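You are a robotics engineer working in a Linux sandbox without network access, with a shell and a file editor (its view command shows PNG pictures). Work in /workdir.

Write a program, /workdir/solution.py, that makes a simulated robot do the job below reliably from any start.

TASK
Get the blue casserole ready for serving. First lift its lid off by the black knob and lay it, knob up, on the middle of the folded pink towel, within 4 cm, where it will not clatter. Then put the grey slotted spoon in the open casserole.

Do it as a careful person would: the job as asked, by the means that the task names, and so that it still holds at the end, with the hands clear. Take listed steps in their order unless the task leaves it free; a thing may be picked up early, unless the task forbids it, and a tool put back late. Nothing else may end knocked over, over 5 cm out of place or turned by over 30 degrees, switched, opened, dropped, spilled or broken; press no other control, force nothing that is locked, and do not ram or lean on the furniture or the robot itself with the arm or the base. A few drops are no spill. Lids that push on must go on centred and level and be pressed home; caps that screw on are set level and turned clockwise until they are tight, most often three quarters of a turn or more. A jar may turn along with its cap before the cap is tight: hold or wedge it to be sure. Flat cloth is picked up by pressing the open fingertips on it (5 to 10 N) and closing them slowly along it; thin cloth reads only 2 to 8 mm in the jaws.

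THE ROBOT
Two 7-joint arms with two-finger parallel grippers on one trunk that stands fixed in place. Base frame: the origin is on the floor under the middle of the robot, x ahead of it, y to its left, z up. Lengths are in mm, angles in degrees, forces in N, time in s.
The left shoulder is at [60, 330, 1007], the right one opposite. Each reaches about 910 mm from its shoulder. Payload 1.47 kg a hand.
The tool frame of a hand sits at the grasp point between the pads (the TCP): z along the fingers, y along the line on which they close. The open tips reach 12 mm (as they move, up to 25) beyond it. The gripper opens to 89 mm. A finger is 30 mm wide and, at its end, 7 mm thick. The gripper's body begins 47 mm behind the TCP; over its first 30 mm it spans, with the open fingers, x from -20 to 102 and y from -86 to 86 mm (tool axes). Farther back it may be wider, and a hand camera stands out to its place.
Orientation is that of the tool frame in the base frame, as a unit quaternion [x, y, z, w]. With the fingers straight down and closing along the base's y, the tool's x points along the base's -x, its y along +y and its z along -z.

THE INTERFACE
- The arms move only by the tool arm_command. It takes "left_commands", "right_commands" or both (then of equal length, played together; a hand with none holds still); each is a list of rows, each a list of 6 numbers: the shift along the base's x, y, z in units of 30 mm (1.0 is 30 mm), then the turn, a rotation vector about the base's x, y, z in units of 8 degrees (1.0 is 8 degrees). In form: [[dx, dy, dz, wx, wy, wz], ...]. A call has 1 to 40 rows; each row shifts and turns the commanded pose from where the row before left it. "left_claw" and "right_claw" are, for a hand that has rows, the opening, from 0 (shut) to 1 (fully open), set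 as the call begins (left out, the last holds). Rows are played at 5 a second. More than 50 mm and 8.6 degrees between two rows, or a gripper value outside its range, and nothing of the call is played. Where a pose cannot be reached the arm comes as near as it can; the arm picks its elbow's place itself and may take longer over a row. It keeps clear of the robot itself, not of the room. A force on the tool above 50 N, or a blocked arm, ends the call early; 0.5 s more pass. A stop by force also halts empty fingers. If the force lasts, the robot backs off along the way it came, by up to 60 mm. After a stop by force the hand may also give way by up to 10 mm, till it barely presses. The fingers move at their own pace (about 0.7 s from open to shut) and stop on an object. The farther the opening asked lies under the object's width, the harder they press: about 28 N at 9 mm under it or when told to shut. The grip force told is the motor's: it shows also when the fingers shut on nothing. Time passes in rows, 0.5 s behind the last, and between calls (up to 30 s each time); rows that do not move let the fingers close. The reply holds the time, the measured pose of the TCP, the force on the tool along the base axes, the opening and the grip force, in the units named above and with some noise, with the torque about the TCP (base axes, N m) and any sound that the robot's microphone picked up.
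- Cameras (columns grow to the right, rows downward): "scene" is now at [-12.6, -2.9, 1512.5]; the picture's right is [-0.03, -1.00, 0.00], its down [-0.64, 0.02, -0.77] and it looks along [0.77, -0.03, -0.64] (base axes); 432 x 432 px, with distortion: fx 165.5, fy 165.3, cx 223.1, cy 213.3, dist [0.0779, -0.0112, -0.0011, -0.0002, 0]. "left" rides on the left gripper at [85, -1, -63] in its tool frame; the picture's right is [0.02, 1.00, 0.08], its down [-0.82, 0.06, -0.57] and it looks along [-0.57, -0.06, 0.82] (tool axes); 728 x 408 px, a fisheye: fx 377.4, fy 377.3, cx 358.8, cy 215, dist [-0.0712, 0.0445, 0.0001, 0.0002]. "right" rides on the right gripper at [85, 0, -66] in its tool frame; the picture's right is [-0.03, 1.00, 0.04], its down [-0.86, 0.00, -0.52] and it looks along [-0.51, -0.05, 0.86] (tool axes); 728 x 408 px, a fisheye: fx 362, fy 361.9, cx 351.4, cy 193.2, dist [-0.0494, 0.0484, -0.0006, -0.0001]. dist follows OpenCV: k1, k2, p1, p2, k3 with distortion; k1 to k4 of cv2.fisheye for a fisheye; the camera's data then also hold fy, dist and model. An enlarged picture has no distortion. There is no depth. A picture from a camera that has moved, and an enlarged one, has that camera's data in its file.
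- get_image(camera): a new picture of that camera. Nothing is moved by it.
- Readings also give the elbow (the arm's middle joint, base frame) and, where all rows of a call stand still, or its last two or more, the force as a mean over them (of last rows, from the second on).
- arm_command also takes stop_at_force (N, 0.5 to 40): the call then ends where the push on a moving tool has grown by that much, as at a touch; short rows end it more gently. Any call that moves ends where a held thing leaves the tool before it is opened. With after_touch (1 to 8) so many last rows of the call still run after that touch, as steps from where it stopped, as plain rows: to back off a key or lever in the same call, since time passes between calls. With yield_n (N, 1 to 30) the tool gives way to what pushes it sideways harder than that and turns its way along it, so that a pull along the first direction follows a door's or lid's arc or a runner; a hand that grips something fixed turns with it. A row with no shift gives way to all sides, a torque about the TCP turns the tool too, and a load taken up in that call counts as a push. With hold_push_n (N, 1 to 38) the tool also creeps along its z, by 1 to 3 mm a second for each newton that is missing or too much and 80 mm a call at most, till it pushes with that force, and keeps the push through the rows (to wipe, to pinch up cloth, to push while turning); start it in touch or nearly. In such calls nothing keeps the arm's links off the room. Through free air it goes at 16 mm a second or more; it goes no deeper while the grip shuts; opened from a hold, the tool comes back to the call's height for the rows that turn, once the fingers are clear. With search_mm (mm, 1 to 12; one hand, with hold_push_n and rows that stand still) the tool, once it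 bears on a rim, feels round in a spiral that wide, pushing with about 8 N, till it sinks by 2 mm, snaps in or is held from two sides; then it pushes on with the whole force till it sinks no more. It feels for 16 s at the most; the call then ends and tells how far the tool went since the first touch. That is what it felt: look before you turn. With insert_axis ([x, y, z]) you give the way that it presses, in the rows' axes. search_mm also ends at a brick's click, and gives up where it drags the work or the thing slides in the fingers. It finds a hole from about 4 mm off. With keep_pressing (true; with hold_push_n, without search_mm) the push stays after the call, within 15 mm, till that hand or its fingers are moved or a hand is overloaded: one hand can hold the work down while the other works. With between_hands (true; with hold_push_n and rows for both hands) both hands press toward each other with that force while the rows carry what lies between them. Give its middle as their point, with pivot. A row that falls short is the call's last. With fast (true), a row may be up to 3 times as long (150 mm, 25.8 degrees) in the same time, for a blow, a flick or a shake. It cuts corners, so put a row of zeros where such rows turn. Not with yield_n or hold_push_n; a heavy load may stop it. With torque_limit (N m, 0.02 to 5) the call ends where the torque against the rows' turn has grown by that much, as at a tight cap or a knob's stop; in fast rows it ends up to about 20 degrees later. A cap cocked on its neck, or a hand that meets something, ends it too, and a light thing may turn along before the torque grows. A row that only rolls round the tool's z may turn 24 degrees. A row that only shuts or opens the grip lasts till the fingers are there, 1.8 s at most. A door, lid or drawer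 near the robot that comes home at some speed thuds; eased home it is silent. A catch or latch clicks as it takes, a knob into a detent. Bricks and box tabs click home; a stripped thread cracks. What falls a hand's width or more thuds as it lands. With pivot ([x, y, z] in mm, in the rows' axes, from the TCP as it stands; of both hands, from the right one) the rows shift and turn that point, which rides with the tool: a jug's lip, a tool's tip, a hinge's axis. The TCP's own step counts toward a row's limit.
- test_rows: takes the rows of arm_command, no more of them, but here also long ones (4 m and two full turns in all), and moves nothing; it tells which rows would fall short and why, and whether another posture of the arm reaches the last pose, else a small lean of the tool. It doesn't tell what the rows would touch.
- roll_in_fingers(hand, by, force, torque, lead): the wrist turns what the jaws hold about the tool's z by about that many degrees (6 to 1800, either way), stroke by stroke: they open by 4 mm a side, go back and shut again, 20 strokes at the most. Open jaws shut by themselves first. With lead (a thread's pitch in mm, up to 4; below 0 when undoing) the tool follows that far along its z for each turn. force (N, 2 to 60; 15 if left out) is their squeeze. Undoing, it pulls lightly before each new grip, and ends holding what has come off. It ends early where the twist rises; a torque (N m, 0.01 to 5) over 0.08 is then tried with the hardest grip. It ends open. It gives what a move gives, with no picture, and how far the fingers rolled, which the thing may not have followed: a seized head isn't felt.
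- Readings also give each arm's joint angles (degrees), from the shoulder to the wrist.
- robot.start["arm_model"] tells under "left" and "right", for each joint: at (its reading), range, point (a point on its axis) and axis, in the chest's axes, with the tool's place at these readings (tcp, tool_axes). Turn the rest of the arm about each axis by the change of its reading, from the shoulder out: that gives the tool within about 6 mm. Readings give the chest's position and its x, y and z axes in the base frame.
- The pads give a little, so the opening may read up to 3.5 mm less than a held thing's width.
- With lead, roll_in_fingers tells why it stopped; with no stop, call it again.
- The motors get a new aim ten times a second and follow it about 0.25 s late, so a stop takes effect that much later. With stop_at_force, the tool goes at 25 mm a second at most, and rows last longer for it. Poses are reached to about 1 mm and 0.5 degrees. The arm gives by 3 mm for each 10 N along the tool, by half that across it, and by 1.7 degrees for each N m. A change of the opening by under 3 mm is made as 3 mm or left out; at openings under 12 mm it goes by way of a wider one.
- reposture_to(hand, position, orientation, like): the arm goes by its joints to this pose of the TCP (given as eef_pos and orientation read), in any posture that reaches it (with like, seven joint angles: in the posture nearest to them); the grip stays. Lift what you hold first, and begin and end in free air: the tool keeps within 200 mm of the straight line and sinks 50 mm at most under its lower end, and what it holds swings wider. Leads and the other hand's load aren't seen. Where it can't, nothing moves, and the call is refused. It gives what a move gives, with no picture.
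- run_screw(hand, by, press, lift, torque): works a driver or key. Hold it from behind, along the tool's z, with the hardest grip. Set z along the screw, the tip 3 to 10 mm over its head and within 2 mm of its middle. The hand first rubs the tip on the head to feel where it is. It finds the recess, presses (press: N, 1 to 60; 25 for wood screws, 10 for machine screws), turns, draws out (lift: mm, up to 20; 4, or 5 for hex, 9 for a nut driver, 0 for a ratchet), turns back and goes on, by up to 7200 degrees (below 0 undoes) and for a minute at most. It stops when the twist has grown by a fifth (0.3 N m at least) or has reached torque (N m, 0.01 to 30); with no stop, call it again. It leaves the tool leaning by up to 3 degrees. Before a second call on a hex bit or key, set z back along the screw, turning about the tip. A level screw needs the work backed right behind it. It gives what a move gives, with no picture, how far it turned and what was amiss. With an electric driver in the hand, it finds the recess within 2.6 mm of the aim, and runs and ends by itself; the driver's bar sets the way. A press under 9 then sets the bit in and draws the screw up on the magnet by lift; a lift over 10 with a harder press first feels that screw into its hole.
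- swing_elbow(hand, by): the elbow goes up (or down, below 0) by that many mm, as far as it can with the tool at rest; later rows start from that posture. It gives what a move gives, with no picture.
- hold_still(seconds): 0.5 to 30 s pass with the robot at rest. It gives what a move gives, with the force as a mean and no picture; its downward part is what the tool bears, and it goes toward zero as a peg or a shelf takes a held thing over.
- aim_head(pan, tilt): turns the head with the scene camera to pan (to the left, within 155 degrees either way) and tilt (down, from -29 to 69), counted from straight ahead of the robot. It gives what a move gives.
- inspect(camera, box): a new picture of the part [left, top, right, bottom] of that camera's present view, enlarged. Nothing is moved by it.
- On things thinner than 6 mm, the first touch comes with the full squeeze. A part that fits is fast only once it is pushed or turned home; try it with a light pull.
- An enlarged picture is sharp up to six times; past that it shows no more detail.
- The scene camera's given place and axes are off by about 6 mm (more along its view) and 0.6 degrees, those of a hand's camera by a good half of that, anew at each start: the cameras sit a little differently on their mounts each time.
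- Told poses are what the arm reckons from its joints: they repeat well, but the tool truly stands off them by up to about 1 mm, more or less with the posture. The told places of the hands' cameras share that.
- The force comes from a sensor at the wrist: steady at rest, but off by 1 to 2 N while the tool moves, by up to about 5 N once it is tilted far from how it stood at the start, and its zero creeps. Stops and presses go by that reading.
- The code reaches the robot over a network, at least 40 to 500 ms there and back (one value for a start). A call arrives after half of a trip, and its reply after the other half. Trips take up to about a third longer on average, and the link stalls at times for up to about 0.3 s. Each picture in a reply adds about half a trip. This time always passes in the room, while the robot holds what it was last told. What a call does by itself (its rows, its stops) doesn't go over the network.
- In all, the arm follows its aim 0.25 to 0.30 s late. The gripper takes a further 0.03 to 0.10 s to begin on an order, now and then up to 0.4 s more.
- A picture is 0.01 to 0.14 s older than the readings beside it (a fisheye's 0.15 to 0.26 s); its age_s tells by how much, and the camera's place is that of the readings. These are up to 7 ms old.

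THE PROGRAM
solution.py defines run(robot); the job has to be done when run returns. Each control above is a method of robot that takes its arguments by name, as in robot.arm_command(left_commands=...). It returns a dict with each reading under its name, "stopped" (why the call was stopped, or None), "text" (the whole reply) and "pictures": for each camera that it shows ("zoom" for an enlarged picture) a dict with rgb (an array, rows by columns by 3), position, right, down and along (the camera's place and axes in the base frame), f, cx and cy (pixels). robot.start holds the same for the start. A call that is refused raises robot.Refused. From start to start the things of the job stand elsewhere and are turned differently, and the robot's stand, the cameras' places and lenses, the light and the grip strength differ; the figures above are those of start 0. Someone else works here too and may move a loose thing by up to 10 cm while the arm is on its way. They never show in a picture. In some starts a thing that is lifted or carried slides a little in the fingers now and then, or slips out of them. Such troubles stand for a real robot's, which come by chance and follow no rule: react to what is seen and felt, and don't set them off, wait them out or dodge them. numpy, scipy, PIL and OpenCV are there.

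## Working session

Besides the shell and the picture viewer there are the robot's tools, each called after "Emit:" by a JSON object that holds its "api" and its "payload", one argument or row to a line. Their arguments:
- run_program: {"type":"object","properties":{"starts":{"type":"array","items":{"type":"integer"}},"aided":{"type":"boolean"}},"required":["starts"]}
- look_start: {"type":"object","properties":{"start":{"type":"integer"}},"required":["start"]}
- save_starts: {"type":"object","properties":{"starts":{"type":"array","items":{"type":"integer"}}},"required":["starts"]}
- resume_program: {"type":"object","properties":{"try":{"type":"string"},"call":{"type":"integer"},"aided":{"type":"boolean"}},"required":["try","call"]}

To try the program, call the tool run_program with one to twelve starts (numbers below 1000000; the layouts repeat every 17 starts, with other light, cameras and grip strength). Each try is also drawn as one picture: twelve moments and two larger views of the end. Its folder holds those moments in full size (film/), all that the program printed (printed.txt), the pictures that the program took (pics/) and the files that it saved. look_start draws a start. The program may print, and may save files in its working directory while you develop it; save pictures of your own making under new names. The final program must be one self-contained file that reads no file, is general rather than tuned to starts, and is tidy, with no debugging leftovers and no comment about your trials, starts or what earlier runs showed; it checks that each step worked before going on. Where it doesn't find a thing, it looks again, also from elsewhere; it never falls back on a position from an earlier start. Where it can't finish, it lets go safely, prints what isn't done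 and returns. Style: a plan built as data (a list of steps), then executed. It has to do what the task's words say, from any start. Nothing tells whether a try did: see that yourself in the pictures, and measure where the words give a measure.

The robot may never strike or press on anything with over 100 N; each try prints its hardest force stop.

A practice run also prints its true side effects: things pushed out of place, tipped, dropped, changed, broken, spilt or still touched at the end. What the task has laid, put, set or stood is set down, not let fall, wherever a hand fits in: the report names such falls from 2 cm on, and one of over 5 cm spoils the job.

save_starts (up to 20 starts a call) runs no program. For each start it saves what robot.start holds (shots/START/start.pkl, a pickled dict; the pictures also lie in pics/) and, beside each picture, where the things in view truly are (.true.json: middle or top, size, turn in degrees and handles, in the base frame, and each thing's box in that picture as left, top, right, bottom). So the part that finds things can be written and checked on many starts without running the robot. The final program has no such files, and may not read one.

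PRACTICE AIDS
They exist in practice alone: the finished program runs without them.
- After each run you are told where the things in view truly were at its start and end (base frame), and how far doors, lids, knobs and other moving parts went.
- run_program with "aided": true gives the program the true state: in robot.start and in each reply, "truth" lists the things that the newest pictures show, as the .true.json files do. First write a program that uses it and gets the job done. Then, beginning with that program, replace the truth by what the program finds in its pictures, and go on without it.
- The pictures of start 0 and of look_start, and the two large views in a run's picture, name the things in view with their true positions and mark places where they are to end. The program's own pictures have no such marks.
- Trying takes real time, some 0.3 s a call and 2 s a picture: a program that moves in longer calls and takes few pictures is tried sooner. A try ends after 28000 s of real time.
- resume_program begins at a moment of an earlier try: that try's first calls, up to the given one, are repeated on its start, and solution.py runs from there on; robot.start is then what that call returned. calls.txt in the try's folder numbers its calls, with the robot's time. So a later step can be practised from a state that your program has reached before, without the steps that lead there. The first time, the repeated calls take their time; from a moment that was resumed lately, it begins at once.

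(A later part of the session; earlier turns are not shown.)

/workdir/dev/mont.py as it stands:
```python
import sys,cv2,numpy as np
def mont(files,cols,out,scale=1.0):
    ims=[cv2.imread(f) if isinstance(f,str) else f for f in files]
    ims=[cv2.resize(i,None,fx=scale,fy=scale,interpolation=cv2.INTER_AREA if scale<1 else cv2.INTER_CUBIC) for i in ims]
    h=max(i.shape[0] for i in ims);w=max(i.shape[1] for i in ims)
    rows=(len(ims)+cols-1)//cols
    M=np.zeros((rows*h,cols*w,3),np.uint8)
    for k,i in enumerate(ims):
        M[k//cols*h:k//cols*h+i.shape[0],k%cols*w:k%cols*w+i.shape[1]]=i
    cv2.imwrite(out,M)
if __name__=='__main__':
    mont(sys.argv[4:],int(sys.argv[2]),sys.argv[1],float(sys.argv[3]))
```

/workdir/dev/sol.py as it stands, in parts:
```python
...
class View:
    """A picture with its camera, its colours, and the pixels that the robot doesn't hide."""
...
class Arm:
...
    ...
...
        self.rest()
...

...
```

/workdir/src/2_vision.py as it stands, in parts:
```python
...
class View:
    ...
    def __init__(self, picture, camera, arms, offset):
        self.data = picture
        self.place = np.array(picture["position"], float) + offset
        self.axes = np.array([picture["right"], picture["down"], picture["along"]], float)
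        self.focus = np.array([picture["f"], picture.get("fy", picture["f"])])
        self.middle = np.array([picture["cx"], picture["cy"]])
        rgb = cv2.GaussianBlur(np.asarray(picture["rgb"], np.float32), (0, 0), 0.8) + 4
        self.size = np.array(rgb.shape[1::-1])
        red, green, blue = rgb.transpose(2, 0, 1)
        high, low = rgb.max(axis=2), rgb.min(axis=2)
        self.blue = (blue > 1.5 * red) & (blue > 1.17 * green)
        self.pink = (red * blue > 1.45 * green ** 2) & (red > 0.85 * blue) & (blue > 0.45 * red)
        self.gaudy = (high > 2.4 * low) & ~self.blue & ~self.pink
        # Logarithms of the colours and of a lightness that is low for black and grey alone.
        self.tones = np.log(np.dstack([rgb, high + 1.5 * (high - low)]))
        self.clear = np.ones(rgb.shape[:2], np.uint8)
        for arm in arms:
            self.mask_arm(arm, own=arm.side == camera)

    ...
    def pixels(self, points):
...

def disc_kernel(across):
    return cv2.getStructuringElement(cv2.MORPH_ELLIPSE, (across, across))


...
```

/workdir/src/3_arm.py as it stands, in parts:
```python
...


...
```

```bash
    return placed(spoon.pose, np.outer(along, [1, 0, 0])), np.array([12.0, 12, 11, 9, 7, 7, 33, 33])


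E
cat > src/3_arm.py <<'E'
# ---------------------------------------------------------------- arms

def finger_reach(opening):
    """How far the finger tips stand beyond the TCP; they swing forward as they close."""
    return np.sqrt(55.0 ** 2 - (opening / 2 - 9.0) ** 2) - 30.0


def lowest_tip(axes, opening):
    """How far the lowest corner of the finger tips lies under the TCP."""
    return (np.abs(axes[..., 2, 0]) * FINGER_HALF + np.abs(axes[..., 2, 1]) * (opening / 2 + 7)
            - axes[..., 2, 2] * finger_reach(opening))


def finger_boxes(opening):
    inner = opening / 2 - 3
    return [np.array(list(product((-18, 18), (side * inner, side * (inner + thick)), span)), float)
            for side in (-1, 1) for thick, span in ((22, (-30, finger_reach(opening) + 4)), (55, (-60, -12)))]


def hand_balls(opening):
    """Balls that cover a hand and its wrist, in the tool frame: middles and radii. Fingers come first."""
    half = opening / 2
    pairs = [(half + 3, 6, 12), (half + 8, -20, 16), (half + 24, -55, 18), (20, -92, 33), (10, -135, 42)]
    balls = [(0, side * y, z, r) for y, z, r in pairs for side in (-1, 1)]
    balls += [(0, 0, -180, 44), (0, 0, -215, 46), (0, 0, -250, 48),
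              (87, 0, -68, 23), (62, 0, -105, 14), (-45, 0, -135, 22)]
    balls = np.array(balls, float)
    return balls[:, :3], balls[:, 3]


class Arm:
    """One arm: its readings, a model of its joints, and its moves."""

    def __init__(self, robot, side, readings):
        self.robot, self.side, self.readings = robot, side, readings
        model, chest = robot.start["arm_model"][side], np.array(robot.start["chest position"])
        self.zero, self.limits = np.array(model["at"]), np.array(model["range"])
        self.points, self.hinges = np.array(model["point"]) + chest, unit(np.array(model["axis"]))
        self.zero_tool = pose(np.array(model["tcp"]) + chest, np.array(model["tool_axes"]).T)
        self.shoulder = self.points[0]
        self.deployed = False
        self.empty_force = 0.0

    @property
    def tool(self):
        return pose(self.reading("eef_pos"), Rotation.from_quat(self.reading("orientation")).as_matrix())

    @property
    def joints(self):
        return self.reading("joint angles")

    @property
    def opening(self):
        return float(self.reading("gripper_width"))

    def reading(self, name):
        return np.array(self.readings[f"{self.side}_{name}"], float)

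    def forward(self, joints):
        """The tool's pose, and each joint's place and axis, at these joint angles."""
        axes, shift, places, hinges = np.eye(3), np.zeros(3), [], []
        for point, hinge, angle in zip(self.points, self.hinges, np.radians(joints - self.zero)):
            places.append(axes @ point + shift)
            hinges.append(axes @ hinge)
            axes = axes @ cv2.Rodrigues(hinge * angle)[0]
            shift = places[-1] - axes @ point
        return pose(shift, axes) @ self.zero_tool, np.array(places), np.array(hinges)

    def solve(self, joints, goal):
        """The joint angles that reach the goal with the least change, or None."""
        for _ in range(25):
            tool, places, hinges = self.forward(joints)
            error = np.append((goal - tool)[:3, 3] / 300, cv2.Rodrigues(goal[:3, :3] @ tool[:3, :3].T)[0])
            if length(error) < 2e-3:
                within = np.all((joints > self.limits[:, 0] + 4) & (joints < self.limits[:, 1] - 4))
                return joints if within and length(places[5] - self.shoulder) < ARM_SPAN else None
            rates = np.vstack([np.cross(hinges, tool[:3, 3] - places).T / 300, hinges.T])
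            change = rates.T @ np.linalg.solve(rates @ rates.T + 1e-3 * np.eye(6), error)
            joints = joints + np.degrees(change) * min(1.0, 0.3 / np.abs(change).max())
        return None

    def trace(self, path):
        """The joint angles along a path from the present pose, or None where the arm can't follow it."""
        postures = [self.joints]
        for a, b in zip([self.tool] + path, path):
            count = int(np.ceil(strides(a, b, 40, 12)))
            for i in range(1, count + 1):
                postures.append(self.solve(postures[-1], between(a, b, i / count)))
                if postures[-1] is None:
                    return None
        return postures[1:]

    def strain(self, tools):
        """For tool poses, roughly: the distance from shoulder to wrist, and the last joint's angle."""
        to_wrist = tools[..., :3, 3] - WRIST_BACK * tools[..., :3, 2] - self.shoulder
        x, y, z = np.moveaxis(np.einsum("...i,...ij->...j", to_wrist, tools[..., :3, :3]), -1, 0)
        elbow_side = x - 0.3 * length(to_wrist) * tools[..., 2, 0]
        return np.hypot(z, np.hypot(x, y) - WRIST_ASIDE), np.degrees(np.arctan2(y, elbow_side))

    def balls(self, joints, opening):
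        """Balls that cover the hand and the arm: middles and radii."""
        tool, places, _ = self.forward(joints)
        middles, radii = hand_balls(opening)
        links = np.concatenate([np.linspace(places[5], places[3], 7), np.linspace(places[3], places[0], 5)[1:]])
        return np.concatenate([placed(tool, middles), links]), np.append(radii, np.linspace(55, 85, len(links)))

    def command(self, rows, opening=None, **options):
        if opening is not None:
            options[f"{self.side}_claw"] = opening / FULL_OPENING
        self.readings.update(self.robot.arm_command(**{f"{self.side}_commands": rows}, **options))
        return self.readings["stopped"]

    def rows(self, path, pace, eased):
        """Rows along a path, pace mm each at most, starting and ending softly if eased."""
        path = [self.tool] + path
        marks = np.cumsum([0] + [strides(a, b, pace, min(7.5, 0.35 * pace)) for a, b in zip(path, path[1:])])
        count = int(np.ceil(marks[-1])) + (2 if eased and marks[-1] > 0.3 else 0)
        speeds = np.array([min(i + 1, count - i, 3) if eased else 1 for i in range(count)])
        poses = [path[0]]
        for mark in np.cumsum(speeds) / speeds.sum() * marks[-1]:
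            i = min(np.searchsorted(marks, mark), len(path) - 1)
            poses.append(between(path[i - 1], path[i], (mark - marks[i - 1]) / (marks[i] - marks[i - 1])))
        steps = [difference(a, b) for a, b in zip(poses, poses[1:])]
        return [np.append(shift / 30, turn / 8).tolist() for shift, turn in steps]

    def move(self, path, pace=25.0, opening=None):
        """Follows the path to its end."""
        if self.trace(path) is None:
            raise Setback(f"the {self.side} arm can't reach along its way")
        rows = self.rows(path, pace, eased=True) + [[0.0] * 6]
        for first in range(0, len(rows), 40):
            stopped = self.command(rows[first:first + 40], opening)
            if stopped:
                raise Setback(stopped)
        if strides(self.tool, path[-1], 8, 4) > 1:
            raise Setback(f"the {self.side} arm fell short")

    def feel(self, goal, force, pace=1.5):
        """Creeps toward the goal and tells whether it touched something on the way."""
        rows = self.rows([goal], pace, eased=False)
        return any(self.command(rows[first:first + 40], stop_at_force=force) for first in range(0, len(rows), 40))

    def rest(self, opening=None):
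        """Stands still for a moment, while the fingers move to an opening if one is given."""
        self.command([[0.0] * 6] * (3 if opening is None else 5), opening)

    def load(self):
        """The weight that the hand bears."""
        self.rest()
        return self.empty_force - self.reading("contact_force")[2]

    def tare(self):
        self.rest()
        self.empty_force = self.reading("contact_force")[2]

    def deploy(self, yaw, distance, height):
        """Takes up the working posture: elbow over the line to the hand, camera on the far side."""
        goal = pose(at_height(self.shoulder + heading(yaw) * distance, height), hand_axes(yaw, VIEW_TILT))
        joints = self.solve(np.array([yaw * self.hinges[0, 2], -10, 0, 110, 0, 45, 0]), goal)
        self.readings.update(self.robot.reposture_to(
            hand=self.side, position=goal[:3, 3].tolist(),
            orientation=Rotation.from_matrix(goal[:3, :3]).as_quat().tolist(), like=joints.tolist()))
        if self.readings["stopped"]:
            raise Setback(self.readings["stopped"])
        self.deployed = True

    def viewpoint(self, target, height, aside=(0.0, 0.0, 0.0)):
        """A tool pose whose camera looks at the target from that height, as steeply as the arm can."""
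        yaw = bearing(target - self.shoulder)
        for tilt in np.arange(VIEW_TILT, 75, 3):
            back = (height - target[2]) * np.tan(np.radians(tilt - VIEW_TILT))
            axes = hand_axes(yaw, tilt)
            tool = pose(at_height(target + aside - heading(yaw) * back, height) - axes @ CAMERA_PLACE, axes)
            if self.strain(tool)[0] < ARM_SPAN - 15:
                break
        return tool


E
cat > src/4_plan.py <<'E'
# ---------------------------------------------------------------- what is known of the worktop

class World:
    """Where things were last seen."""

    def __init__(self):
        self.pot = None             # the middle of its foot
        self.pot_yaw = 0.0
        self.radius = USUAL_RADIUS
        self.lid = None             # a pose in the middle of the knob's head, z along the lid's axis
        self.towel = None
        self.spoon = None
        self.clutter = None

    @property
    def table(self):
        return self.pot[2]

    @property
    def rim(self):
        return self.table + RIM_HEIGHT * self.radius

    def note_clutter(self, overhead, front):
        points = find_clutter(overhead, front, self)
        self.clutter = cKDTree(points) if len(points) else None

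    def pot_posts(self):
        """Upright cylinders that cover the pot and its handles: (middle, radius, top)."""
        ears = np.array([[x, y, 0] for x in (-1.13, 1.13) for y in (-0.24, 0, 0.24)]) * self.radius
        return [(self.pot, self.radius, self.rim)] + [
            (ear, 0.14 * self.radius, self.rim - 5) for ear in placed(pose(self.pot, turned(self.pot_yaw)), ears)]

    def gaps(self, middles, radii, posts=None):
        """The free distance from each ball to the clutter and the posts, by default pot, lid and towel."""
        if posts is None:
            knob = self.lid[:3, 3]
            posts = self.pot_posts() + [(knob, self.radius, knob[2] - 25), (knob, 22, knob[2] + 7),
                                        (self.towel.middle, 135, self.towel.middle[2])]
        spans = [(apart(middles, middle) - radius, top) for middle, radius, top in posts]
        if self.clutter is not None:
            spans.append((self.clutter.query(middles[..., :2], distance_upper_bound=200)[0],
                          self.table + CLUTTER_HEIGHT))
        return np.min([np.hypot(np.maximum(level, 0), np.maximum(middles[..., 2] - top, 0))
                       for level, top in spans], axis=0) - radii

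    def hand_room(self, middles, radii):
        """The least free distance round a hand's balls; the fingers may come down to the worktop."""
        over_table = (middles[..., 2] - radii - self.table)[..., 4:].min(axis=-1)
        return np.minimum(self.gaps(middles, radii)[..., 2:].min(axis=-1), over_table)

    def lid_spot(self):
        """The point nearest the towel's middle over which the lid comes down clear of everything."""
        shifts = np.array([[x, y, 0] for x, y in product(range(-30, 31, 2), repeat=2) if np.hypot(x, y) <= 30])
        spots = self.towel.middle + shifts
        room = self.gaps(spots, self.radius, self.pot_posts())
        return spots[np.argmax(np.minimum(room, 14) - 0.4 * length(shifts))]

    def spoon_in_pot(self):
        bowl = placed(self.spoon.pose, np.array([[BOWL_MIDDLE * self.spoon.scale, 0, 0]]))[0]
        return apart(bowl, self.pot) < 0.85 * self.radius and bowl[2] < self.rim - 45

    def spoon_lies_flat(self):
        return slant(self.spoon.pose) < 6 and self.spoon.pose[2, 3] < self.table + GRIP_HEIGHT + 14


# ---------------------------------------------------------------- planning the spoon's way

def spoon_holds():
    """Poses of the tool in the spoon's frame that hold it by its grip, and how awkward each is."""
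    holds, costs = [], []
    for along, tilt, lean, flip in product((0, -22, 22), np.arange(-45, 53, 7.5), (0, -10, 10), (0, 180)):
        axes = turned(roll=lean) @ hand_axes(0, tilt) @ turned(flip)
        corner = np.clip(-axes[2, 0] * 25, -10, 10)
        pinch = axes @ [corner, 0, finger_reach(GRIP_WIDTH) - 5]
        height = lowest_tip(axes, GRIP_WIDTH) + 1 - GRIP_HEIGHT
        holds.append(pose([along - pinch[0], -pinch[1], height], axes))
        costs.append(abs(along) / 8 + (abs(tilt - 15) / 15) ** 2 + abs(lean) / 1.5)
    return np.array(holds), np.array(costs)


HOLDS, HOLD_COSTS = spoon_holds()


def tool_costs(world, arm, tools, lift):
    """How awkward tool poses are, to be left upward by lift; infinite where they won't do."""
    stretch, twist = arm.strain(tools)
    stretch = np.maximum(stretch, arm.strain(raised(tools, lift))[0])
    fine = (stretch < ARM_SPAN - 3) & (stretch > 230) & (np.abs(twist) < 172)
    middles, radii = hand_balls(SPOON_OPENING)
    room = np.full(fine.shape, -np.inf)
    if fine.any():
        room[fine] = world.hand_room(placed(tools[fine], middles), radii)
    costs = ((np.maximum(stretch - 595, 0) / 16) ** 2 + (np.maximum(330 - stretch, 0) / 30) ** 2
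             + (twist / 90) ** 2 + (np.maximum(28 - room, 0) / 5) ** 2)
    return np.where(room > -12, costs, np.inf)


def carry_height(world):
    return world.rim + GRIP_HEIGHT + 32


def way_into_pot(world, yaw):
    """Poses of the spoon from level over the pot to leaning in it, its bowl toward yaw."""
    foot = BOWL_FOOT * world.spoon.scale
    reach = INNER_FLOOR[0] * world.radius - 26
    stand = world.pot + heading(yaw) * reach + UP * INNER_FLOOR[1] * world.radius
    span, rise = reach + INNER_RIM[0] * world.radius, world.rim - stand[2]
    slope = np.degrees(np.arctan2(rise, span) + np.arcsin((foot[2] + 8) / np.hypot(rise, span)))

    def on_foot(height, pitch):
        return pose(stand + UP * height, turned(yaw, pitch)) @ pose(-foot)
    return [on_foot(carry_height(world) - stand[2], 0), on_foot(22, slope), on_foot(0, slope)]


def ways_over(world, start, end):
    """The ways of the spoon up from start and across to end, the shorter turn first."""
    first, last = bearing(start[:3, 0]), bearing(end[:3, 0])
    dip = max(0.0, -start[2, 0] * BOWL_FOOT[0], start[2, 0] * GRIP_HALF)
    top = raised(start, max(carry_height(world) + dip - start[2, 3], 0))
    short = wrapped(last - first)
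    for turn in [short] + ([short - np.copysign(360, short)] if abs(short) > 120 else []):
        yield [top] + [pose(at_height(start[:3, 3] + (end - start)[:3, 3] * share, carry_height(world)),
                            turned(first + turn * share)) for share in np.linspace(0, 1, 2 + int(abs(turn) / 25))]


def way_room(world, arm, tools, hold=None):
    """The least free distance along a path of the tool, or None where the arm can't follow it."""
    postures = arm.trace(tools)
    if postures is None:
        return None
    room = min(world.hand_room(*arm.balls(joints, SPOON_OPENING)) for joints in postures)
    if hold is not None and world.clutter is not None:
        carried = Spoon(np.array(tools) @ np.linalg.inv(hold), world.spoon.scale)
        room = min(room, world.gaps(*spoon_balls(carried), posts=[]).min())
    return room


def way_down_to(world, arm, grasp):
    """The empty tool's way to a little above a grasp."""
    return [raised(grasp, max(world.rim + 70 - grasp[2, 3], 60)), raised(grasp, 45)]


POT_YAWS = np.arange(0, 360, 10)


def leaning_costs(world, arm, holds):
    """For each hold and each of POT_YAWS: how awkward it is to lean the spoon in the pot so."""
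    ways = np.array([way_into_pot(world, yaw) for yaw in POT_YAWS])
    costs = (tool_costs(world, arm, ways[None, :, 2] @ holds[:, None], 45)
             + tool_costs(world, arm, ways[None, :, 0] @ holds[:, None], 0)) / 2
    return costs + (wrapped(POT_YAWS - bearing(world.pot - arm.shoulder)) / 90) ** 2


def resting_places(world):
    """Poses in which the spoon would lie free, within the stretch of worktop that the things span."""
    spoon = world.spoon
    bearers = np.array([[-10.0, 0, 0], [BOWL_MIDDLE * spoon.scale, 0, 0]])
    known = np.concatenate([placed(spoon.pose, bearers), world.pot + CIRCLE * world.radius * 0.9,
                            world.towel.middle + CIRCLE * 80])
    hull = cv2.convexHull(known[:, :2].astype(np.float32))

    def borne(point):
        return cv2.pointPolygonTest(hull, (float(point[0]), float(point[1])), True) > -6
    grips = [point for point in level_grid(known[1], world.table + GRIP_HEIGHT, 600, 25.0).reshape(-1, 3)
             if borne(point)]
    places = np.array([pose(grip, turned(yaw)) for grip in grips for yaw in bearing(grip) + np.arange(-100, 61, 10)
                       if borne(grip + heading(yaw) * bearers[1, 0])]).reshape(-1, 4, 4)
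    return places[world.gaps(*spoon_balls(Spoon(places, spoon.scale))).min(axis=-1) > 22]


Carry = namedtuple("Carry", "arm hold resting")


def first_sound(world, options):
    """The first (arm, hold, resting place, last poses) that passes on the arm's model, as a Carry."""
    tight = []
    for arm, hold, resting, ending in options:
        grasp = world.spoon.pose @ hold
        for way in ways_over(world, world.spoon.pose, ending[0]):
            tools = way_down_to(world, arm, grasp) + [grasp] + [spoon @ hold for spoon in way + ending]
            room = way_room(world, arm, tools, hold)
            if room is not None and room > 8:
                return Carry(arm, hold, resting)
            if room is not None and room > -12:
                tight.append((room, Carry(arm, hold, resting)))
    return max(tight, key=lambda option: option[0])[1] if tight else None


def cheapest(costs, count, each):
    """The indices (row, column) of the lowest finite costs, with no more than each from one row."""
    columns = np.argsort(costs, axis=1)[:, :each]
    pairs = [(row, column) for row in range(len(costs)) for column in columns[row] if np.isfinite(costs[row, column])]
    return sorted(pairs, key=lambda pair: costs[pair])[:count]


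def plan_carry(world, arm, arms):
    """How the arm is to hold the spoon: for the pot or, failing that, to lay it down handier first."""
    picking = HOLD_COSTS + tool_costs(world, arm, world.spoon.pose @ HOLDS,
                                      max(carry_height(world) - world.spoon.pose[2, 3], 60))
    direct = picking[:, None] + leaning_costs(world, arm, HOLDS)
    carry = first_sound(world, [(arm, HOLDS[i], None, way_into_pot(world, POT_YAWS[j]))
                                for i, j in cheapest(direct, 16, 3)])
    places = resting_places(world) if carry is None else []
    if not len(places):
        return carry
    onward = np.full(len(places), np.inf)
    for other in arms:
        leaning = HOLD_COSTS + leaning_costs(world, other, HOLDS).min(axis=1) + 10 * (other is not arm)
        best = np.argsort(leaning)[:8]
        costs = leaning[best, None] + tool_costs(world, other, places[None] @ HOLDS[best, None], 150)
        onward = np.minimum(onward, costs.min(axis=0))
    best = np.argsort(picking)[:10]
    costs = picking[best, None] + tool_costs(world, arm, places[None] @ HOLDS[best, None], 150) + onward
    return first_sound(world, [(arm, HOLDS[best[i]], places[j], [places[j]]) for i, j in cheapest(costs, 40, 12)])


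E
cat > dev/build.sh <<'E'
#!/bin/bash
cd /workdir; cat src/[1-5]_*.py > dev/sol.py
if [ "$1" = dev ]; then cat dev/sol.py dev/wrap.py > solution.py; else cp dev/sol.py solution.py; fi
E
chmod +x dev/build.sh; touch src/5_job.py; cat src/[1-5]_*.py > dev/sol.py
cat > dev/t2.py <<'E'
import sys,os,pickle,time,types
from sol import *
import geo
np.set_printoptions(precision=0,suppress=True)
for s in sorted(int(x) for x in os.listdir('../shots')):
    d=pickle.load(open(f'../shots/{s}/start.pkl','rb')); T=geo.truth(s)
    rob=types.SimpleNamespace(start=d); arms=[Arm(rob,h,d) for h in('left','right')]
    t0=time.time()
    V=[View(p,c,arms,np.zeros(3)) for c,p in d['pictures'].items()]
    foot=find_closed_pot(V); t1=time.time()
    tz=T['casserole']['foot_top_z'][0]
    tw=find_towel(V,foot[2],USUAL_TOWEL); t2=time.time()
    out=[]
    for v in V:
        sp=find_spoon([v],foot,tz)
        out.append(None if sp is None else ((sp.pose[:2,3]-T['slotted spoon']['handles'][0][:2]).round().astype(int).tolist(),round(wrapped(bearing(sp.pose[:3,0])-T['slotted spoon']['yaw'])),round(float(spoon_scores([v],[sp])[0]),2)))
    print(s,foot-at_height(T['casserole']['centre'],tz),tw and (tw.middle[:2]-T['folded hand towel']['centre'][:2]),tw and round(wrapped(2*(tw.yaw-T['folded hand towel']['yaw']))/2),str(out).replace(' ',''),'%.1f %.1f %.1f'%(t1-t0,t2-t1,time.time()-t2))
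E
cd dev; python3 t2.py
```

```text
0 [ 38.   6. -49.] [ 27. -17.] 2 [None,([-5,3],1,0.71),([-2,0],0,0.78)] 0.2 0.1 0.4
1 [ 38.   6. -48.] [ 39. -23.] 3 [([3,5],1,0.48),([3,2],0,0.66),([-2,0],0,0.74)] 0.1 0.1 0.5
2 [ 61.   3. -56.] [ 46. -15.] 4 [None,None,([-2,3],0,0.82)] 0.2 0.1 0.4
3 [12.  9. -6.] [3. 1.] 1 [([-8,4],0,0.42),([-21,-1],1,0.47),([3,6],-1,0.64)] 0.2 0.1 0.4
4 [ 77.   2. -83.] [ 55. -35.] 0 [([-1,-4],-1,0.45),([2,-2],-1,0.59),([0,-1],0,0.74)] 0.1 0.1 0.4
5 [ 85.  -2. -74.] [ 51. -54.] -13 [None,None,([10,-4],1,0.76)] 0.1 0.1 0.3
6 [ 22.  -2. -27.] [16. -3.] 1 [None,None,([-9,-3],0,0.78)] 0.1 0.1 0.3
7 [ 102.   -2. -104.] None None [None,None,([-7,-4],0,0.74)] 0.1 0.2 0.3
8 [ 41.   2. -38.] [ 21. -17.] 1 [None,None,None] 0.2 0.1 0.2
9 [ 43.  -0. -39.] [ 38. -22.] -1 [([-7,-2],0,0.47),([2,6],0,0.57),([-7,-3],0,0.8)] 0.1 0.1 0.4
10 [5. 6. 2.] [ 1. -5.] -2 [None,None,([15,4],0,0.69)] 0.1 0.1 0.4
11 [ 50.   9. -57.] [ 49. -19.] 1 [None,([-8,-5],1,0.53),([-4,-2],0,0.66)] 0.1 0.1 0.5
12 [ 105.    7. -104.] [ 86. -37.] 2 [([-243,421],52,0.38),None,([-4,3],0,0.62)] 0.1 0.1 0.4
13 [ 99.   2. -97.] [ 73. -48.] 7 [None,([2,-7],-1,0.51),([-4,-1],-1,0.74)] 0.1 0.1 0.4
14 [ 20.   7. -24.] [20. -8.] 6 [None,([8,-15],180,0.46),([-2,-1],0,0.79)] 0.1 0.1 0.4
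15 [ 42.   1. -38.] [ 27. -15.] -1 [([-18,-9],-1,0.47),([-6,-13],-1,0.46),([5,5],0,0.71)] 0.1 0.1 0.5
16 [ 16.  18. -21.] [23. -3.] 1 [None,([-13,-22],0,0.66),([4,3],0,0.8)] 0.1 0.1 0.4
17 [ 36.   1. -47.] [ 32. -30.] 0 [([-2,4],0,0.52),([5,3],0,0.7),None] 0.2 0.1 0.3
18 [ 42.   3. -48.] [ 25. -26.] 2 [None,([1,-2],-1,0.77),([2,2],0,0.86)] 0.1 0.1 0.4
19 [ 39.  -3. -41.] [ 29. -11.] 1 [None,None,([-9,2],0,0.84)] 0.1 0.1 0.3
22 [ 106.    1. -100.] [ 59. -60.] 2 [None,None,([-6,-2],0,0.69)] 0.1 0.1 0.3
25 [ 52.   2. -40.] [ 39. -34.] 8 [None,None,None] 0.1 0.1 0.2
29 [ 70.   2. -67.] [ 58. -14.] -4 [None,None,([-11,-3],0,0.76)] 0.2 0.1 0.4
31 [ 3.  7. -6.] [ 7. -0.] 2 [None,([-1,2],1,0.64),([-6,-2],0,0.79)] 0.1 0.1 0.4
33 [ 22.   0. -16.] [19.  0.] 1 [None,None,None] 0.1 0.1 0.3
1000 [ 6. -4. -7.] [ 6. -3.] 0 [None,None,([0,-8],0,0.78)] 0.1 0.1 0.2
1001 [ 67.  -5. -70.] [ 58. -24.] 0 [([-7,-10],0,0.51),([-3,-10],0,0.46),([1,-9],0,0.71)] 0.1 0.1 0.4
1002 [-7.  1.  8.] [ 4. -8.] 0 [None,None,([-8,-3],0,0.71)] 0.1 0.1 0.4
1003 [ 50.   8. -59.] [ 44. -34.] 3 [None,([6,11],1,0.75),([-5,-1],0,0.77)] 0.1 0.1 0.5
500004 [ 50.  -1. -65.] [ 44. -34.] -1 [None,([-1,2],0,0.71),([-5,-1],0,0.8)] 0.1 0.1 0.4
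500005 [ 24.   4. -27.] [ 18. -14.] 1 [([3,14],1,0.52),([10,4],0,0.71),([-4,-1],0,0.77)] 0.1 0.1 0.4
500006 [ 66.   3. -59.] [ 44. -14.] 4 [([20,5],0,0.55),None,([1,-1],0,0.85)] 0.1 0.1 0.4
500007 [ 24.   2. -38.] [ 26. -21.] -2 [None,([-24,-3],1,0.37),([-5,0],-1,0.75)] 0.1 0.1 0.4
```

```bash
cd /workdir/dev; cat > t3.py <<'E'
import sys,os,pickle,time,types
from sol import *
import geo
from mont import mont
ims=[]
def show(v):
    im=v.data['rgb'][:,:,::-1].copy()
    for m,c in((v.blue,(255,255,0)),(v.pink,(0,255,0)),(v.clear,(0,0,255))):
        cv2.drawContours(im,cv2.findContours(m.astype(np.uint8),cv2.RETR_LIST,cv2.CHAIN_APPROX_NONE)[0],-1,c,1)
    return im
if __name__=='__main__':
  for s in map(int,sys.argv[1:]):
    d=pickle.load(open(f'../shots/{s}/start.pkl','rb'))
    rob=types.SimpleNamespace(start=d); arms=[Arm(rob,h,d) for h in('left','right')]
    ims.append(np.hstack([show(View(p,c,arms,np.zeros(3)))[80:408] for c,p in d['pictures'].items()]))
  mont(ims,1,'m1.png',0.9)
E
python3 t3.py 7 12 22
```

```text
(no output)
```

View /workdir/dev/m1.png

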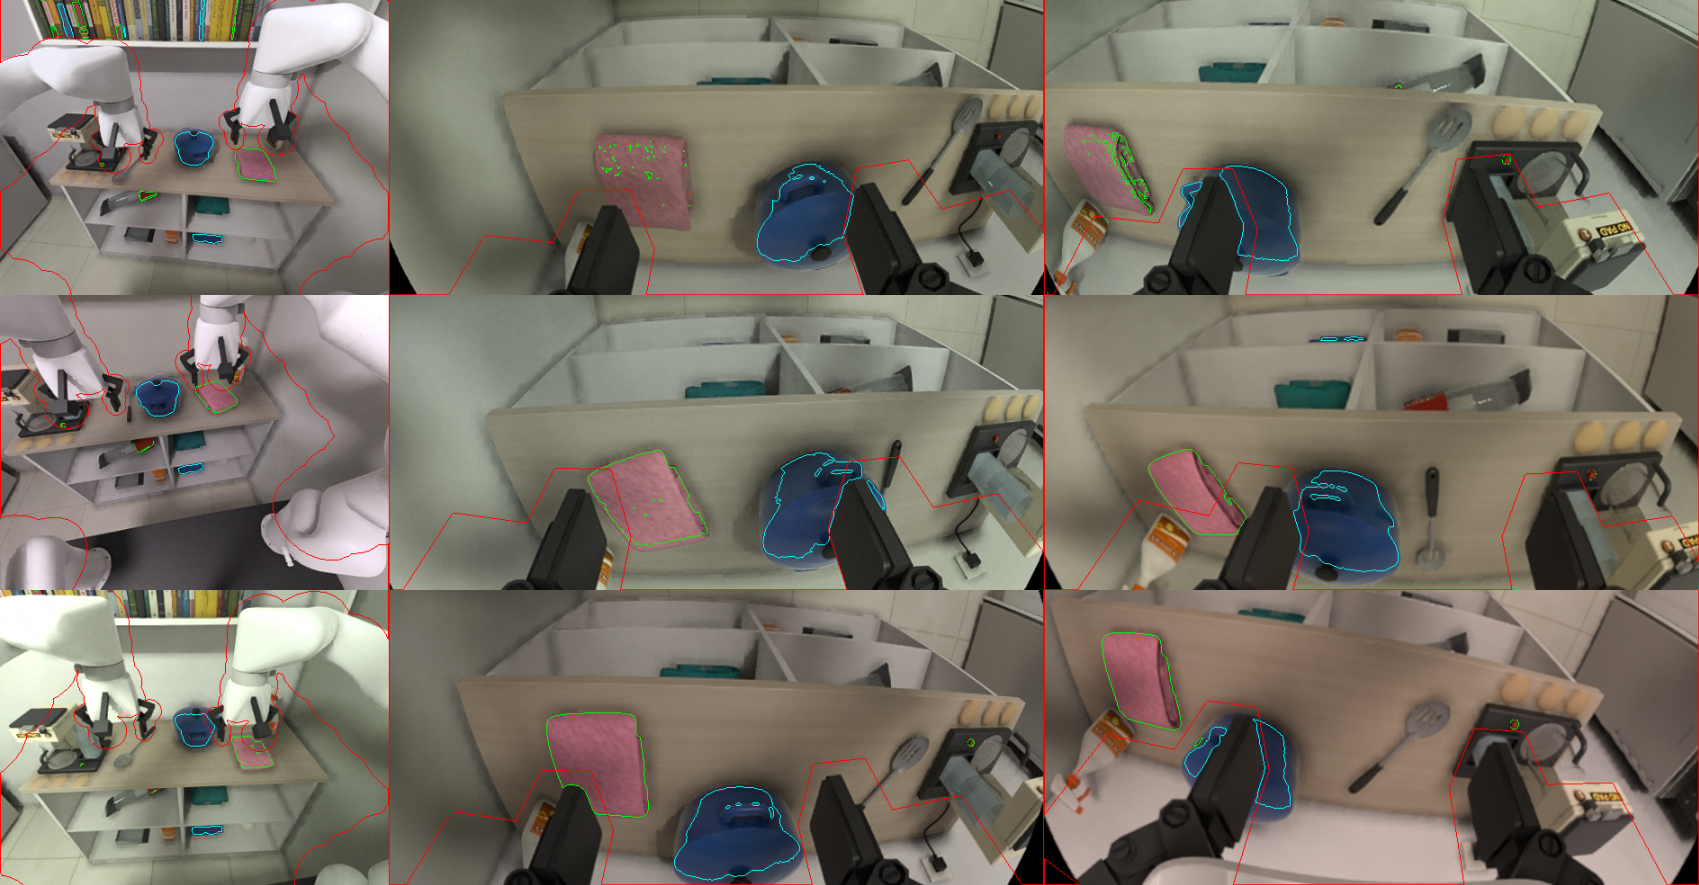

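```bash
cd /workdir; python3 - <<'E'
p='src/2_vision.py'; s=open(p).read()
s=s.replace('''rgb = cv2.GaussianBlur(np.asarray(picture["rgb"], np.float32), (0, 0), 0.8) + 4
''','''rgb = white_balanced(cv2.GaussianBlur(np.asarray(picture["rgb"], np.float32), (0, 0), 0.8) + 4)
''')
s=s.replace("(blue > 1.5 * red) & (blue > 1.17 * green)","(blue > 1.28 * red) & (blue > 1.14 * green)")
s=s.replace("(red * blue > 1.45 * green ** 2) & (red > 0.85 * blue) & (blue > 0.45 * red)","(red * blue > 1.35 * green ** 2) & (red > blue) & (blue > 0.55 * red)")
s=s.replace('''def disc_kernel(''','''def white_balanced(rgb):
    """The picture without its colour cast, judged by the coolest of its pale pixels."""
    red, green, blue = np.log(rgb[::3, ::3].reshape(-1, 3).T)
    cool, tint = blue - red, red + blue - 2 * green
    pale = (cool > -0.6) & (cool < 0.3) & (np.abs(tint) < 0.3) & (green > np.log(22))
    if pale.sum() < 100:
        return rgb
    cool, tint = np.percentile(cool[pale], 70), np.median(tint[pale])
    return rgb * np.exp([cool / 2, tint / 2, -cool / 2]).astype(np.float32)


def disc_kernel(''',1)
open(p,'w').write(s)
p='src/3_arm.py'; s=open(p).read()
s=s.replace("((22, (-30, finger_reach(opening) + 4)), (55, (-60, -12)))","((20, (-30, finger_reach(opening) + 2)), (55, (-60, -20)))").replace("(-18, 18)","(-17, 17)")
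open(p,'w').write(s)
E
cat src/[1-5]_*.py > dev/sol.py; cd dev; python3 t2.py | cut -c1-100; python3 t3.py 7 3 1
```

```text
0 [ 15.   5. -19.] [ 7. -8.] 0 [None,([-5,3],0,0.75),([-1,0],0,0.79)] 0.2 0.1 0.4
1 [ 7.  3. -1.] [-0. -2.] -1 [None,([2,2],0,0.68),([-2,1],0,0.77)] 0.2 0.1 0.4
2 [ 25.   5. -21.] [15.  2.] 0 [None,None,([-5,4],0,0.82)] 0.2 0.1 0.4
3 [ 8.  7. -2.] [-3.  1.] 2 [([-8,4],0,0.42),([-18,-2],1,0.49),([5,5],0,0.68)] 0.2 0.1 0.4
4 [ 20.   2. -14.] [ 9. -9.] 0 [([-1,-4],-1,0.45),([3,-2],-1,0.61),([1,0],0,0.74)] 0.1 0.1 0.4
5 [ 19.  -1. -16.] [  8. -10.] 2 [None,None,([11,-5],1,0.79)] 0.1 0.1 0.3
6 [  9.  -2. -12.] [ 4. -1.] 1 [None,([-480,-47],-94,0.39),([-11,-3],0,0.79)] 0.1 0.1 0.4
7 [ 64.   1. -59.] [ 34. -42.] -3 [None,None,([-8,-4],0,0.74)] 0.1 0.1 0.4
8 [ 21.   2. -20.] [  9. -10.] -1 [None,None,None] 0.1 0.1 0.3
9 [19.  0. -9.] [11. -6.] -2 [([-8,-2],0,0.47),([4,6],-1,0.57),([-7,-3],0,0.8)] 0.2 0.1 0.4
10 [3. 4. 8.] [-4. -2.] -2 [None,None,([14,4],0,0.69)] 0.2 0.1 0.4
11 [ 11.   5. -13.] [ 9. -7.] 0 [None,([-8,-5],2,0.55),([-4,-2],0,0.66)] 0.1 0.1 0.4
12 [ 65.   5. -57.] [ 44. -23.] 4 [([-244,422],51,0.37),None,([-4,3],0,0.62)] 0.1 0.1 0.4
13 [ 45.  -3. -39.] [ 27. -26.] 1 [None,([0,-7],0,0.52),([-5,0],-1,0.74)] 0.2 0.1 0.3
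14 [ 8.  0. -6.] [ 2. -7.] 2 [None,([7,-17],-180,0.46),([0,4],0,0.8)] 0.1 0.1 0.3
15 [ 25.  -1. -20.] [ 13. -12.] -2 [([-16,-9],-1,0.45),([-7,-13],0,0.49),([5,5],0,0.72)] 0.2 0.1 0.4
16 [ 13.  15. -17.] [20. -3.] -2 [None,([-4,-11],0,0.69),([4,3],0,0.8)] 0.1 0.1 0.4
17 [ 30.   1. -35.] [ 23. -25.] 3 [([-9,2],0,0.53),([5,3],0,0.71),None] 0.1 0.1 0.3
18 [ 4.  4. -1.] [-5. -4.] -2 [None,([-3,-4],0,0.82),([2,2],0,0.86)] 0.1 0.1 0.4
19 [ 27.  -2. -26.] [16. -3.] 0 [None,None,([-9,2],0,0.84)] 0.1 0.1 0.3
22 [ 19.  -1. -17.] [ 4. -6.] 2 [None,None,([-7,-2],0,0.69)] 0.1 0.1 0.3
25 [17. -2. -6.] [  9. -14.] -1 [None,None,None] 0.2 0.1 0.3
29 [ 45.  -2. -45.] [ 38. -13.] -4 [None,None,([-13,-3],0,0.75)] 0.2 0.1 0.4
31 [-4.  3.  4.] [-6. -2.] 0 [None,([-1,3],0,0.64),([-6,0],0,0.79)] 0.1 0.1 0.4
33 [ 5.  1. -1.] [ 6. -5.] 3 [None,None,None] 0.1 0.1 0.3
1000 [ 3. -2. -5.] [ 3. -1.] 2 [None,None,([0,-8],0,0.81)] 0.1 0.1 0.3
1001 [ 20.  -5. -17.] [ 11. -12.] -2 [([-8,-10],-1,0.5),([-2,-10],0,0.48),([1,-9],0,0.71)] 0.2 0.1 0
1002 [-1. -0.  4.] [ 5. -7.] -2 [None,None,([-5,-1],0,0.71)] 0.1 0.1 0.3
1003 [ 27.   4. -27.] [ 18. -19.] 1 [None,([5,10],1,0.76),([-6,-2],0,0.77)] 0.1 0.1 0.4
500004 [ 24.   5. -29.] [ 18. -14.] 0 [None,([-2,2],0,0.71),([-6,-1],0,0.8)] 0.1 0.1 0.5
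500005 [4. 3. 1.] [-2.  0.] 0 [([3,14],1,0.52),([9,4],0,0.75),([-4,-1],0,0.78)] 0.1 0.1 0.4
500006 [ 35.   1. -26.] [19. -5.] 2 [([22,5],0,0.55),None,([0,-1],0,0.85)] 0.1 0.1 0.4
500007 [  2.   4. -10.] [ 2. -4.] 0 [([-226,342],78,0.51),([-8,-9],1,0.41),([-11,2],-1,0.75)] 0.1 0.
```

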